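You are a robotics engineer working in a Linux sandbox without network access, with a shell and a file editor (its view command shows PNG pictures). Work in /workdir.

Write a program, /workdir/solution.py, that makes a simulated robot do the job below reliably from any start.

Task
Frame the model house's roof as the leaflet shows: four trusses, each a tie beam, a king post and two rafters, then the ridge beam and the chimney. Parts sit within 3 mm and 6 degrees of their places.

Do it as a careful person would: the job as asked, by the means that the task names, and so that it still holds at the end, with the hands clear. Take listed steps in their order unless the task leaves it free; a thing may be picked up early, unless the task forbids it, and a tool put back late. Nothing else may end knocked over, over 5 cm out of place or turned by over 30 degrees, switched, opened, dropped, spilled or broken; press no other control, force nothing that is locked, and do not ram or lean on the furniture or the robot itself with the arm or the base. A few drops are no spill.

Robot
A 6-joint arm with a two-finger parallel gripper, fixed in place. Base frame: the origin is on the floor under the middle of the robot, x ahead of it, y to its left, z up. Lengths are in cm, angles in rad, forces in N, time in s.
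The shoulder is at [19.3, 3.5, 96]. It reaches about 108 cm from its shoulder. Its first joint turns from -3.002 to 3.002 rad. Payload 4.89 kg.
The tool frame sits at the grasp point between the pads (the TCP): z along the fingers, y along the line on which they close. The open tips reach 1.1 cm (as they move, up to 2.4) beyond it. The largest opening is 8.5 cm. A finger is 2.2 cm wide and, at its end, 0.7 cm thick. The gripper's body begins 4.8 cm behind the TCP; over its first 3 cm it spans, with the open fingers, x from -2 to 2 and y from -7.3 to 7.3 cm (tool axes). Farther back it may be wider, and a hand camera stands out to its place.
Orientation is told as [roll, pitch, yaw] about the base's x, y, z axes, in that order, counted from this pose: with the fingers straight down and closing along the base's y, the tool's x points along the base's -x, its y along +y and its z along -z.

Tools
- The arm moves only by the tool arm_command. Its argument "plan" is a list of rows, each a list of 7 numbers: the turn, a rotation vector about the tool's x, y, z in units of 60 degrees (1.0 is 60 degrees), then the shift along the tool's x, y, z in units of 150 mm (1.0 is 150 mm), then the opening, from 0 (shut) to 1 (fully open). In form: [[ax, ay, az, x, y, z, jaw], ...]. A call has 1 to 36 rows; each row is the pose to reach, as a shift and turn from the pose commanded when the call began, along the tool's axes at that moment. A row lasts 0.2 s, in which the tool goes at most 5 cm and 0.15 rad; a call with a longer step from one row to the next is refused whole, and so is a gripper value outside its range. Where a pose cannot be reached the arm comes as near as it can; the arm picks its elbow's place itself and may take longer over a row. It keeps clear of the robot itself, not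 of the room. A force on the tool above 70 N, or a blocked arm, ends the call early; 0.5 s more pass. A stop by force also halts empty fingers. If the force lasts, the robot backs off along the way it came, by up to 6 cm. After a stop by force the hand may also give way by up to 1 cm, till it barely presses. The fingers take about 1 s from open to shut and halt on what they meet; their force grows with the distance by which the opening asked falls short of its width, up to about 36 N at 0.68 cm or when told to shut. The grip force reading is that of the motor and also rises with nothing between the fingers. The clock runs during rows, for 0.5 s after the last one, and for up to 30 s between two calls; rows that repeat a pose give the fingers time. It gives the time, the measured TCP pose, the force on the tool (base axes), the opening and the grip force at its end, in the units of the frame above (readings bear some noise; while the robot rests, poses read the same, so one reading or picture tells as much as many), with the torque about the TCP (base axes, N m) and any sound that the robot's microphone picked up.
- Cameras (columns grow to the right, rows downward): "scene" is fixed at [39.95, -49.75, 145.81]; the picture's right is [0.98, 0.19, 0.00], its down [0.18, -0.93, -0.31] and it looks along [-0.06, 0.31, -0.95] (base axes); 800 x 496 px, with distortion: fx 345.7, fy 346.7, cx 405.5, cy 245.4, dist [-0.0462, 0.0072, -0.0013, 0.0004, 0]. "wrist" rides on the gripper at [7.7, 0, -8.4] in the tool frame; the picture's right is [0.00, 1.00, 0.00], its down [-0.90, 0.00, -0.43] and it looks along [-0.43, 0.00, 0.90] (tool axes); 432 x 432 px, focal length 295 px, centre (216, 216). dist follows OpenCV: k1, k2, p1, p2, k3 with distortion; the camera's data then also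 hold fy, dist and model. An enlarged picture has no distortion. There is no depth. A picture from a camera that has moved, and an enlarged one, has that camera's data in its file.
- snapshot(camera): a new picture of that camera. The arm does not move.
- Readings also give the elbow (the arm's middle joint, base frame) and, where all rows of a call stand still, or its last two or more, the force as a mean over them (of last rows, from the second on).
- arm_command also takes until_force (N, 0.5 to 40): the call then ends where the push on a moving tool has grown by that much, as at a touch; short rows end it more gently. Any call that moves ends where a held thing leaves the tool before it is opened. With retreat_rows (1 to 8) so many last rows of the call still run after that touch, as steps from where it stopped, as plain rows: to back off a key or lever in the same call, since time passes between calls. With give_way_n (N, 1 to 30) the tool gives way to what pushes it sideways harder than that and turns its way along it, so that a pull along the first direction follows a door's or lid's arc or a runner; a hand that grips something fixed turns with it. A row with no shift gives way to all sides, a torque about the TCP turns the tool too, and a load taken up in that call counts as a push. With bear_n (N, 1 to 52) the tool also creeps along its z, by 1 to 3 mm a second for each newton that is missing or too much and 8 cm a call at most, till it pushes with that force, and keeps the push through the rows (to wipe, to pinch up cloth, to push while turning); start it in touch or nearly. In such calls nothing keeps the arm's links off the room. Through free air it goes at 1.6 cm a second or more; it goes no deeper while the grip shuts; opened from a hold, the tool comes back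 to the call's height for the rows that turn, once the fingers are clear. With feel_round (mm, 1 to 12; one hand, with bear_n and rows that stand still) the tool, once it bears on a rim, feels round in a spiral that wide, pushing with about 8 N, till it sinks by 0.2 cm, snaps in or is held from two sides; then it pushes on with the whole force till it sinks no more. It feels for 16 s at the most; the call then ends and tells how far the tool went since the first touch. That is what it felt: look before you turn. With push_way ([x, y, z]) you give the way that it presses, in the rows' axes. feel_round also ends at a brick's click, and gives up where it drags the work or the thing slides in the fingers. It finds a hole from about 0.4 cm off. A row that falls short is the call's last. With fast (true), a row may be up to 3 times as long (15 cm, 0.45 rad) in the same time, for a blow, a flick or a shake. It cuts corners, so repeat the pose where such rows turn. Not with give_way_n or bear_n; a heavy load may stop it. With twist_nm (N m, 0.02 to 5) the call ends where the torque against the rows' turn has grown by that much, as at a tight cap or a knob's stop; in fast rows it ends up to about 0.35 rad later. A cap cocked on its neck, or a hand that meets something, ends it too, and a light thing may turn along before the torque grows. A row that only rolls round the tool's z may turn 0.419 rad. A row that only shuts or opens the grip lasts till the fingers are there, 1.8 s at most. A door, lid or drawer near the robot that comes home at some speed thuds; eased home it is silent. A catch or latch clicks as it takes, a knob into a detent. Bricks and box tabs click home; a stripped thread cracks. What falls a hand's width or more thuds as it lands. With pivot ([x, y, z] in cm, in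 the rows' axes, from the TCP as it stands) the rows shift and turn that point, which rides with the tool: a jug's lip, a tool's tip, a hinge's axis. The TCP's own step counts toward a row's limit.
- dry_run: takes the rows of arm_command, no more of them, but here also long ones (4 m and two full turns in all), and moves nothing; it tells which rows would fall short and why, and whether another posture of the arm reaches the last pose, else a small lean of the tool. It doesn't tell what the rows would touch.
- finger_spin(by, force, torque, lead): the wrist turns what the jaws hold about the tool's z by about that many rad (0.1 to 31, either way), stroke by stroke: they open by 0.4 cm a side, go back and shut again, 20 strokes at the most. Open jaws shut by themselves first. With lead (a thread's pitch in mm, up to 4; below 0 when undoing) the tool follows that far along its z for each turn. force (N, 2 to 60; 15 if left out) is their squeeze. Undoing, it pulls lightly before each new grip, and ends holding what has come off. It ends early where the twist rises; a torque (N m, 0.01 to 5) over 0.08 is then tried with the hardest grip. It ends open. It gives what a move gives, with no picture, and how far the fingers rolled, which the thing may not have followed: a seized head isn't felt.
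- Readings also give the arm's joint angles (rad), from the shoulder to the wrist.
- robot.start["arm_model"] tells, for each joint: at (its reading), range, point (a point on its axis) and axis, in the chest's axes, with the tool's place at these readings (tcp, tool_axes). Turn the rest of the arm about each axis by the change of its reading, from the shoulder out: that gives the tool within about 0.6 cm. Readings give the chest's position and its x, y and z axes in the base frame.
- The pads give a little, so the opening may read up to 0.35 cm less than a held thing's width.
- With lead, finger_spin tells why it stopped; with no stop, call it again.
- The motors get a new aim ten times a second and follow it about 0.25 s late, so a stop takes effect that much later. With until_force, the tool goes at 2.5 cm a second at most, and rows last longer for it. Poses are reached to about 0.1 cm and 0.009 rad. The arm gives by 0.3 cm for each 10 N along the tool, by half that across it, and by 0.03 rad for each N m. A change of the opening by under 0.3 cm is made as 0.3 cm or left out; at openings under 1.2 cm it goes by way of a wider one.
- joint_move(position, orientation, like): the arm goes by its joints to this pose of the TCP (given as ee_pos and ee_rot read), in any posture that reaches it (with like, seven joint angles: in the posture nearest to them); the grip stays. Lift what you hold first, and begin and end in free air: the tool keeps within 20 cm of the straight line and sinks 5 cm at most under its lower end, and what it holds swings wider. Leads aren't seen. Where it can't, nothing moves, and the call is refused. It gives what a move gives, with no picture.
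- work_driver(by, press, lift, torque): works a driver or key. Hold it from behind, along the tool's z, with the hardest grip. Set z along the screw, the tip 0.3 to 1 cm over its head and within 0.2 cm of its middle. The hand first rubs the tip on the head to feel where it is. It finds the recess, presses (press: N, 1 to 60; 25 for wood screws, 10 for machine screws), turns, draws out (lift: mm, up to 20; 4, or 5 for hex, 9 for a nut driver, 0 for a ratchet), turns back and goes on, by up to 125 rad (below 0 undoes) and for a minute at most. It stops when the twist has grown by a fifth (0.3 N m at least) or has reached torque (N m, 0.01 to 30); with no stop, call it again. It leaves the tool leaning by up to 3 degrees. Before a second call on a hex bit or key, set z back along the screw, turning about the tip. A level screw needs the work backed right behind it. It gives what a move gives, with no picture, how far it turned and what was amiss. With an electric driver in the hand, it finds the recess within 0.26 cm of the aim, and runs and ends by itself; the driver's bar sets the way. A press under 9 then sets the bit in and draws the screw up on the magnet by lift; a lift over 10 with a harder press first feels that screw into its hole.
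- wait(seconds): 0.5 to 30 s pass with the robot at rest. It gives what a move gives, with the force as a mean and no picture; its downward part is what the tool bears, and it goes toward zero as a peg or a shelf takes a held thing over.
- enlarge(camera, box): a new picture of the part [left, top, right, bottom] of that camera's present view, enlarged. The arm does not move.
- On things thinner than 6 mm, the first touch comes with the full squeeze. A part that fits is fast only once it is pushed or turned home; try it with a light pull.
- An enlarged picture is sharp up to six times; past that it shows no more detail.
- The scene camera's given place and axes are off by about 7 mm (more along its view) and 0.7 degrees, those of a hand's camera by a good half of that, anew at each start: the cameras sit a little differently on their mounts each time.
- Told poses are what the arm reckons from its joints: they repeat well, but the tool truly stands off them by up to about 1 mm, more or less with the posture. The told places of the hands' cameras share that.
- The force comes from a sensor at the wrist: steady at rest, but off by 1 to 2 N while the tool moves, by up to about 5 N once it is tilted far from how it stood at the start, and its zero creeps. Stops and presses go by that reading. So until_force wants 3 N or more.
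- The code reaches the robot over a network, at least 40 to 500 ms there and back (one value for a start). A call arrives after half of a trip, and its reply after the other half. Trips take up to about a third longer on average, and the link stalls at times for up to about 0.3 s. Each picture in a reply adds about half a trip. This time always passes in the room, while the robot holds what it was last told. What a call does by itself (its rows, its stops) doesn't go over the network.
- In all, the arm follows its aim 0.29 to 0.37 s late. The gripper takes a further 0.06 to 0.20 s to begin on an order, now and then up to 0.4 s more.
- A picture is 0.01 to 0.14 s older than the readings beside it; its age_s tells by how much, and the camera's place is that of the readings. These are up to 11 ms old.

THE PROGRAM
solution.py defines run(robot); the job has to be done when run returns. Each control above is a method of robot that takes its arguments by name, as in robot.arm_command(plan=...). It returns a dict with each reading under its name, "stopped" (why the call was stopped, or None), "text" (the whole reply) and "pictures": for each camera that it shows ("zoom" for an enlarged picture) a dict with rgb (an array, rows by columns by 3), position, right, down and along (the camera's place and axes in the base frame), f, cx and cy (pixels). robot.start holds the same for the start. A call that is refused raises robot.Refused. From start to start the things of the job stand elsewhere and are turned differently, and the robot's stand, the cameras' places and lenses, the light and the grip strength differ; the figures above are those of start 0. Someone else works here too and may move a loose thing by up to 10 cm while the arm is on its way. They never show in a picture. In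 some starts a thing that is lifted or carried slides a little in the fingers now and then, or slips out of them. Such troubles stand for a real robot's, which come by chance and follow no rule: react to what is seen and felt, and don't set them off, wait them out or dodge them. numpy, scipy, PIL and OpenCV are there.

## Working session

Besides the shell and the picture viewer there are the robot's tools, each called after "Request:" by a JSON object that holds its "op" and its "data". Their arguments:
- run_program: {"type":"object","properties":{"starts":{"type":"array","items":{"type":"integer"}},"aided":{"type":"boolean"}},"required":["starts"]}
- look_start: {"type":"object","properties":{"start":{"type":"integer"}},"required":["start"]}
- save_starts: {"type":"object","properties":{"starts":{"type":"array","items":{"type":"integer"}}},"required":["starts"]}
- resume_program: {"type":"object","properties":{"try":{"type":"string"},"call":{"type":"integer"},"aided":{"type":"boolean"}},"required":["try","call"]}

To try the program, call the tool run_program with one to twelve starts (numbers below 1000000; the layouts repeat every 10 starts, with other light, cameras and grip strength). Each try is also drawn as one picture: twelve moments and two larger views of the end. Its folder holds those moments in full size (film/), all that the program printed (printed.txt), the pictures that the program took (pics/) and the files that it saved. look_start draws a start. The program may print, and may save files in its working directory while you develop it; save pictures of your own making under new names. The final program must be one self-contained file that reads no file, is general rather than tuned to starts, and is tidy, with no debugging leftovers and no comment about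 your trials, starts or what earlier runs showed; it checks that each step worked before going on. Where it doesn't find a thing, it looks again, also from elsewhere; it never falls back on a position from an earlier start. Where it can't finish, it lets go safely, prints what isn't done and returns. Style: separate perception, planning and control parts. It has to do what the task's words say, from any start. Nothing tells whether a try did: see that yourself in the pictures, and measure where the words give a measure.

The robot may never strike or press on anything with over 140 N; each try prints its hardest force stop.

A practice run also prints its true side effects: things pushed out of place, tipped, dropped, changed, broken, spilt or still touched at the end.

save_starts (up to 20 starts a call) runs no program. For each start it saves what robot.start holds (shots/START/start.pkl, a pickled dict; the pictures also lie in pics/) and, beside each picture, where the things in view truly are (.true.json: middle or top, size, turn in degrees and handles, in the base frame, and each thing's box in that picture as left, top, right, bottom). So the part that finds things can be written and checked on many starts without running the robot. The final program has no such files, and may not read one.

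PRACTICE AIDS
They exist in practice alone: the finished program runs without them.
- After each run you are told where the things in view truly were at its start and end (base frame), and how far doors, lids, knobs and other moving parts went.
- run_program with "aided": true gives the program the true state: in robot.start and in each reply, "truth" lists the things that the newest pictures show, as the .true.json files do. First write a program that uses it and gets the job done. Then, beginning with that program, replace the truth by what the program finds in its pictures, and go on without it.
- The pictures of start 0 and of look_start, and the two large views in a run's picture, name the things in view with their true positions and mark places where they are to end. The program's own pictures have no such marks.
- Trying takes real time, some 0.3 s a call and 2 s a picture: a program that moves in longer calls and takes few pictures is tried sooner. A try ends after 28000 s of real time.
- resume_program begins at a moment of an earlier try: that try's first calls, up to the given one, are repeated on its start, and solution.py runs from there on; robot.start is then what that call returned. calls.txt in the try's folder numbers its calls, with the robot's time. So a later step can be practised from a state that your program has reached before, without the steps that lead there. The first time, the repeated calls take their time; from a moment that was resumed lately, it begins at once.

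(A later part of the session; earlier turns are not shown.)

```bash
cd /workdir && cat dev/sub.py; sed -n 70,208p src/30_fit.py; sed -n '42,50p;96,106p;155,199p' src/32_find.py; sed -n 20,73p src/33_beams.py; sed -n 122,158p src/40_motion.py
```

```text
def sub(f,*pairs):
    f='/workdir/'+f; s=open(f).read()
    for a,b in pairs:
        assert a in s,(f,a)
        s=s.replace(a,b)
    open(f,'w').write(s)
def between(f,a,b,new):
    f='/workdir/'+f; s=open(f).read(); i=s.index(a); j=s.index(b,i) if b else len(s)
    open(f,'w').write(s[:i]+new+s[j:])
        flat = (pixels - self.centre) / self.f
        return np.concatenate([flat, np.ones_like(flat[..., :1])], -1) @ self.T[:3, :3].T

    def shows(self, points, blockers):
        """Which points lie in the picture with nothing in front of them."""
        pixels, depth = self.project(points)
        shown = (pixels > 4).all(1) & (pixels < self.size - 5).all(1) & (depth > 1)
        eye = self.T[:3, 3]
        for body in blockers if shown.any() else ():
            to_body, which = body.middle - eye, np.flatnonzero(shown)
            if len(which) and (np.linalg.norm(np.cross(unit(points[which] - eye), to_body), axis=1) < body.shape.radius).any():
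                shown[which] = ~body.shape.hides(body.T, eye, points[which])
        return shown


class Trace:
    """The edges of one body that one view should show, and where the picture has them."""

    def __init__(self, view, body, others):
        self.view, self.body, shape = view, body, body.shape
        to_eye = apply(inv(body.T), view.T[:3, 3]) - shape.edge_points
        thickness = shape.thickness[shape.edge_hull] * view.f / np.linalg.norm(to_eye, axis=1)
        grazing = np.clip(3 / thickness, 0.06, 0.3) * (shape.edge_kind != PEG)
        one, other = ((unit(to_eye) * normal).sum(1) > grazing for normal in (shape.edge_n1, shape.edge_n2))
        which = np.flatnonzero(np.where(shape.edge_kind == PEG, one != other, one | other))
        blockers = [body] + [b for b in (*view.riders, *others) if b is not body and body.kind != "pads"]
        self.which = which[view.shows(apply(body.T, shape.edge_points[which]), blockers)]
        self.outline = (one != other)[self.which]
        self.telling = self.outline | (shape.edge_kind[self.which] == RIM)

    def search(self, reach):
        """Looks across each edge, reach cm to either side, for the nearest clear step.

        From afar that is where the body's paint ends, from near by it is any step in tone.
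        """
        view, T, shape = self.view, self.view.place(self.body), self.body.shape
        self.points = apply(T, shape.edge_points[self.which])
        self.pixels, depth = view.project(self.points)
        self.scale = view.f / np.maximum(depth, 1)
        along, outward = (view.project(self.points + 0.01 * way[self.which] @ T[:3, :3].T)[0] - self.pixels
                          for way in (shape.edge_along, shape.edge_n1 + shape.edge_n2))
        self.length = np.minimum(1, 100 * np.linalg.norm(along, axis=1) / self.scale)
        along = unit(along)
        self.across = along[:, ::-1] * (1, -1)
        self.across *= np.where((self.across * outward).sum(1) < 0, -1, 1)[:, None]
        self.reach = np.clip(reach * self.scale, 2.0, 60)[:, None]
        span = np.arange(-int(self.reach.max()) - 3, int(self.reach.max()) + 4)
        line = self.pixels[:, None] + span[:, None] * self.across[:, None]

        def profile(layer, zoom=1.0):
            return sum(cv2.remap(layer, (zoom * (line + side * along[:, None])).astype(np.float32), None, cv2.INTER_LINEAR,
                                 borderMode=cv2.BORDER_REPLICATE) for side in (-1.5, 0, 1.5)) / 3

        if reach > BY_PAINT:
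            paint = profile(view.paints[LOOKS[self.body.kind][0]], 0.5)
            painted = (shape.edge_hull == 0) if self.body.kind in TWO_TONED else shape.edge_kind == CORNER
            step = 0.5 * np.maximum(paint[:, :-2] - paint[:, 2:], 0) * (self.outline & painted[self.which])[:, None]
        else:
            tones = profile(view.tones)
            step = np.linalg.norm(tones[:, 2:] - tones[:, :-2], axis=2) / (tones[:, 1:-1, 0] + 30)
        before, here, after, span = step[:, :-2], step[:, 1:-1], step[:, 2:], span[2:-2]
        merit = ((here >= before) & (here > after) & (np.abs(span) <= self.reach)) * np.minimum(here, 0.2)
        best = np.arange(len(merit)), (merit * np.exp(-(span / self.reach) ** 2)).argmax(1)
        before, here, after = before[best], here[best], after[best]
        self.miss = span[best[1]] + np.clip((before - after) / np.minimum(before - 2 * here + after, -1e-9) / 2, -0.5, 0.5)
        self.clarity = (merit[best] > 0) * here ** 4 / (here ** 4 + 0.07 ** 4)
        return self

    def tally(self):
        """For each kind of edge, how much of it the picture bears out, and how much of it there is."""
        weight = self.search(0.12).length * self.telling
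        good = weight * self.clarity / (1 + (self.miss / (1.5 * self.noise)) ** 4)
        return np.array([np.bincount(self.body.shape.edge_kind[self.which], amount, 3) for amount in (good, weight)])

    @property
    def noise(self):
        return np.hypot(0.55, 0.025 * self.scale)


def traces(bodies, views, others):
    found = [Trace(view, body, others) for view in views for body in bodies if not body.rides or body in view.riders]
    return [trace for trace in found if len(trace.which) >= 5]


def fit(spreads, views, others, reaches, axes=np.eye(3), drift=POSTURE_ERROR, lens_spread=None):
    """Moves bodies till their edges lie on those of the pictures; what they bear goes with them.

    spreads tells for each body how far off it may be: three shifts and three turns, in the given axes.
    The views' offsets are found along with them, and so is the camera's seat if it has a lens_spread.
    """
    bodies, lens = list(spreads), views[0].lens
    standing = [body for body in dict.fromkeys([*bodies, *others]) if not body.rides]
    first_view = 6 * len(bodies)
    first_lens = first_view + 3 * len(views)
    spread = np.concatenate([*spreads.values(), np.full(3 * len(views), drift),
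                             np.zeros(6) if lens_spread is None else lens_spread])
    stiffness = 1 / np.maximum(spread, 1e-6) ** 2
    moved, found = np.zeros(len(spread)), None
    moved[first_view:first_lens] = np.ravel([view.offset for view in views]) * (drift > 0)
    for reach in reaches:
        found = found or traces(bodies, views, standing)
        normal, pull = np.diag(stiffness), -stiffness * moved
        for trace in found:
            view, body = trace.search(reach).view, trace.body
            seen = apply(inv(view.T), trace.points)
            slope = np.column_stack([trace.across, -(trace.across * seen[:, :2]).sum(1) / seen[:, 2]]) * trace.scale[:, None]
            world = slope @ view.T[:3, :3].T
            J, slots = [-world * (not body.rides), -slope, -np.cross(seen, slope)], []
            for mover in (body, body.bearer) if body.bearer in spreads else (body,):
                J += [world @ axes, np.cross(trace.points - mover.middle, world) @ axes]
                slots += [6 * bodies.index(mover) + k for k in range(6)]
            J, slots = np.hstack(J), np.r_[first_view + 3 * views.index(view) + np.arange(3), first_lens + np.arange(6), slots]
            tolerance = np.maximum(trace.noise, trace.reach[:, 0] / (1.5 if reach > BY_PAINT else 3))
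            weight = trace.clarity * trace.length / (1 + (trace.miss / tolerance) ** 2) / (2 * trace.noise) ** 2
            normal[np.ix_(slots, slots)] += J.T @ (J * weight[:, None])
            pull[slots] += J.T @ (weight * trace.miss)
        change = np.linalg.solve(normal, pull)
        moved += change
        for body, step in zip(bodies, change[:first_view].reshape(-1, 6)):
            motion = shift(body.middle + axes @ step[:3]) @ turn(axes @ step[3:]) @ shift(-body.middle)
            for carried in [body] + [b for b in standing if b.bearer is body]:
                carried.T = motion @ carried.T
        for view, step in zip(views, change[first_view:first_lens].reshape(-1, 3)):
            view.offset = view.offset + step
        if lens_spread is not None:
            lens.error = lens.error @ shift(change[-6:-3]) @ turn(change[-3:])
        if reach > 0.25:
            found = None


def tally(bodies, views, others):
    """For each kind of edge, how much of it the views bear out, and how much of it they should show."""
    return sum((trace.tally() for trace in traces(bodies, views, others)), np.zeros((2, 3)))


def agreement(body, views, others):
    """The share of a body's outline that the pictures bear out, and the share of it that they could."""
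    good, total = tally([body], views, others).sum(1)
    return good / max(total, 1e-9), total / (0.25 * (body.shape.edge_kind != PEG).sum())
def paint_shares(rgb, table):
    """For every second pixel, how likely each paint is."""
    colours = log_colours(cv2.GaussianBlur(rgb, (0, 0), 0.8)[::2, ::2]) - table
    bare = (np.abs(colours) < (0.04, 0.05, 0.4)).all(-1)
    colours[..., 2] -= np.median(colours[bare, 2]) if bare.mean() > 0.1 else 0
    likely = np.array([(1 + (((colours - mean) / spread) ** 2).sum(-1) / 8) ** -5.5 for mean, spread in PAINTS.values()])
    return dict(zip(PAINTS, (likely / (likely.sum(0) + 1e-4)).astype(np.float32)))


            layers = np.dstack([cv2.GaussianBlur(vote, (0, 0), blur), nearest])
            lens = np.array([[view.f / 2, 0, view.centre[0] / 2], [0, view.f / 2, view.centre[1] / 2], [0, 0, 1]])
            matrix = lens @ (inv(view.T) @ pose(self.cell * np.eye(3), self.low))[:3]
            slant = (matrix[2, 0] * np.arange(nx) + matrix[2, 1] * np.arange(ny)[:, None]).astype(np.float32)
            for level in range(nz):
                plane = np.column_stack([matrix[:, :2], matrix[:, 3] + level * matrix[:, 2]])
                warped = cv2.warpPerspective(layers, plane, (int(nx), int(ny)), flags=cv2.INTER_NEAREST | cv2.WARP_INVERSE_MAP)
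                depth = slant + np.float32(plane[2, 2])
                seen = (depth > 3) & (depth < warped[..., 1] + 1.5 * self.cell)
                total[level] += warped[..., 0] * seen
                count[level] += seen
@functools.lru_cache(None)
def attitudes_of(kind, any_way):
    """The ways in which a thing may be turned: as it was laid out, or any way at all."""
    step = min(10 * DEG, 1.5 * LOOKS[kind][2] / SHAPES[kind].radius)
    yaws = np.array([turn(Z, yaw)[:3, :3] for yaw in np.arange(0, 2 * np.pi, step)])
    if not any_way:
        return yaws[:len(yaws) // (1 if kind in ("house", "rack", "leaflet") else 2) + 1]
    axis = LONG_AXIS[kind]
    level = inv(frame(Y, axis) @ turn(Y, -np.pi / 2))
    rolls = {"rafter": np.arange(0, 360, 22.5), "post": np.arange(0, 180, 22.5), "chimney": (0, 45, 90, 135)}.get(kind, (0,))
    pitches = np.arange(0, 60 * DEG, 1.3 * step)
    pitches = np.r_[pitches, -pitches[1:] if axis is Z else [], [] if kind == "rafter" else -np.pi / 2]
    return np.vstack([yaws @ (turn(Y, pitch) @ turn(X, roll * DEG) @ level)[:3, :3] for pitch in pitches for roll in rolls])


def guesses(views, kind, known, low, high, any_way):
    """Poses at which an unknown thing of a kind may stand, in groups of rivals, the likeliest group first."""
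    shape, (probes, ring) = SHAPES[kind], probes_of(kind)
    volume = Volume(views, kind, known, low, high)
    levels = np.arange(len(volume.values))
    if not any_way and kind != "house":
        levels = np.round([(shape.centre[2] - shape.corners[:, 2].min() + RACK_PLATE * (kind == "post")) / volume.cell]).astype(int)
    size = 2 * int(min(shape.radius / 2, 1 if kind in LONG_AXIS else 9) / volume.cell) + 1
    height = 0 if any_way else int(np.round(np.median(probes[:, 2]) / volume.cell))
    levels = levels[(levels + height >= 0) & (levels + height < len(volume.values))]
    promise = np.array([cv2.blur(np.maximum(volume.values[level + height], 0), (size, size)) for level in levels])
    promise -= 0.01 * volume.cell * levels[:, None, None] * any_way
    attitudes = attitudes_of(kind, any_way)
    first = np.argsort(-promise, axis=None)[:min((promise > 0.08).sum(), 8000000 // len(attitudes))]
    if not len(first):
        return
    z, y, x = np.unravel_index(first, promise.shape)
    scores, turns, middles = volume.best(np.column_stack([x, y, levels[z]]), attitudes, probes, ring, 4000)
    points = probes[:24] @ turns.transpose(0, 2, 1) + middles[:, None]
    left = scores > 0.2
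    while left.any():
        leader = left.argmax()
        distance = np.linalg.norm(middles - middles[leader], axis=1)
        rivals, group = np.flatnonzero(left & (distance < 2.5) & (scores > 0.7 * scores[leader])), []
        while len(rivals) and len(group) < (6 if any_way else 3):
            group.append(pose(turns[rivals[0]], middles[rivals[0]]) @ shift(-shape.centre))
            taken = cKDTree(probes @ turns[rivals[0]].T + middles[rivals[0]])
            rivals = rivals[taken.query(points[rivals])[0].max(1) > 0.2 * shape.radius ** 0.5 + 2 * volume.cell]
        yield scores[leader], group
        left &= distance > 2.5
    return unit(view.rays(ends[painted & unknown & (np.linalg.norm(ends[:, 1] - ends[:, 0], axis=1) > 0.07 * view.f)]))


def lines_in_space(views, kind, known, low, high):
    """Lines in free space on which straight edges of several views agree, the best first.

    Each is a pose with its x axis along the line, and how far the edges reach along that.
    """
    eyes, length = [view.T[:3, 3] + view.offset for view in views], np.ptp(SHAPES[kind].corners[:, 0])
    edges = [straight_edges(view, LOOKS[kind][0], known) for view in views]
    normals, found = [unit(np.cross(rays[:, 0], rays[:, 1])) for rays in edges], [np.zeros((0, 2, 3))]
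    for a, b in itertools.combinations(range(len(views)), 2):
        i, j = np.nonzero(np.abs(normals[a] @ normals[b].T) < 0.99)
        depth = (normals[b][j] @ (eyes[b] - eyes[a]))[:, None] / ((edges[a][i] * normals[b][j, None]).sum(2) + 1e-12)
        ends = eyes[a] + depth[..., None] * edges[a][i]
        found.append(ends[((ends > low) & (ends < high)).all((1, 2)) & (np.linalg.norm(ends[:, 1] - ends[:, 0], axis=1) < length)])
    ends = np.vstack(found)
    middles, along, marks = ends.mean(1), unit(ends[:, 1] - ends[:, 0]), np.arange(-length, length, 0.5)
    seen = np.zeros((len(ends), len(marks)))
    for eye, rays in zip(eyes, edges):
        normal, covered = np.cross(middles - eye, along), np.zeros(seen.shape, bool)
        i, j = np.nonzero((np.abs(np.einsum("ik,jek->ije", normal, rays)) < 0.14).all(2))
        across = np.cross(rays[j], normal[i, None])
        places = (across * (eye - middles[i, None])).sum(2) / ((across * along[i, None]).sum(2) + 1e-12)
        np.logical_or.at(covered, i, (marks > places.min(1)[:, None]) & (marks < places.max(1)[:, None]))
        seen += covered
    support = np.maximum(seen - 1, 0).sum(1)
    while len(support) and support.max() > 12:
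        best = support.argmax()
        T, reach = frame(Z, along[best], middles[best]) @ turn(Y, -np.pi / 2), marks[seen[best] > 1][[0, -1]]
        support[np.linalg.norm(apply(inv(T), ends)[..., 1:], axis=2).max(1) < 0.6] = 0
        points = apply(T, np.outer(np.linspace(*reach, 9), X))
        if np.median(np.min([body.shape.depth(apply(inv(body.T), points)) for body in known], axis=0)) > 0.3:
            yield T, reach


def beams(views, kind, known, low, high):
    """Beams that have one of the likeliest lines for an edge, and whose other edges the pictures bear out too."""
    half = SHAPES[kind].corners.max(0)

    def best(poses):
        bodies = [Body(kind, T) for T in poses]
        body = max(bodies, key=lambda body: tally([body], views, known).sum(1) @ (1, -0.4))
        fit({body: NUDGED}, views, known, FROM_NEAR[1:], drift=0)
        return body.T

    for T, (first, last) in itertools.islice(lines_in_space(views, kind, known, low, high), 8):
        T = best(T @ shift((first + last) / 2, 0, 0) @ turn(X, roll) @ shift(0, half[1], half[2]) for roll in np.arange(0, 360, 15) * DEG)
        play = abs(half[0] - (last - first) / 2) + 1
        body = Body(kind, best(T @ shift(x, 0, 0) @ twin for x in np.arange(-play, play, 0.3) for twin in (np.eye(4), LOOKALIKES[kind])))
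        fit({body: FREE}, views, known, FROM_NEAR, drift=0)
        share, size = agreement(body, views, known)
        if (share - 0.55) * size > LEAST_EVIDENCE * min(len(views), 3):
            yield body
            outside = np.abs(apply(back, close)) - half
            distance = np.linalg.norm(np.maximum(outside, 0), axis=1) + np.minimum(outside.max(1), 0)
            room = min(room, distance.min() - margin)
    return room


class Space:
    """The things on the table as a cloud of points, to tell how much room the robot and its load have."""

    def __init__(self, kinematics, bodies, table):
        self.kinematics, self.table = kinematics, table
        self.wall = next((inv(body.T)[0] - (0, 0, 0, LEAFLET_DEPTH + 1) for body in bodies if body.kind == "leaflet"), None)
        self.cloud = np.vstack([apply(body.T, body.shape.surface) for body in bodies] or [np.zeros((1, 3))])
        self.coarse = self.cloud[::7]
        self.tree = cKDTree(self.cloud)

    def near(self, point, radius):
        return self.cloud[self.tree.query_ball_point(point, radius, return_sorted=False)]

    def hand_room(self, T, gap):
        """The least room around hand and arm at a tool pose, up to 3 cm; below zero where they cannot be."""
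        q = self.kinematics.joints(T)
        if q is None:
            return -9.0
        corners, joints = apply(T, hand_hull(gap)), self.kinematics.skeleton(q)[1]
        room = min(3.0, corners[:, 2].min() - self.table, joints[:, 2].min() - LINK_RADIUS - self.table,
                   np.hypot(*(np.vstack([joints[3:], corners]) - self.kinematics.base).T[:2]).min() - 16)
        if self.wall is not None:
            room = min(room, -(corners @ self.wall[:3]).max() - self.wall[3], -(joints @ self.wall[:3]).max() - self.wall[3] - LINK_RADIUS)
        if room >= 0:
            room = hand_distance(apply(inv(T), self.near(apply(T, (1, 0, -6)), 14)), gap, room)
        tall = self.coarse[self.coarse[:, 2] > joints[:, 2].min() - LINK_RADIUS - room]
        for a, b in zip(joints[:-1], joints[1:]) if len(tall) and room >= 0 else ():
            share = np.clip((tall - a) @ (b - a) / ((b - a) @ (b - a)), 0, 1)
            room = min(room, np.linalg.norm(tall - a - np.outer(share, b - a), axis=1).min() - LINK_RADIUS)
        return room
```

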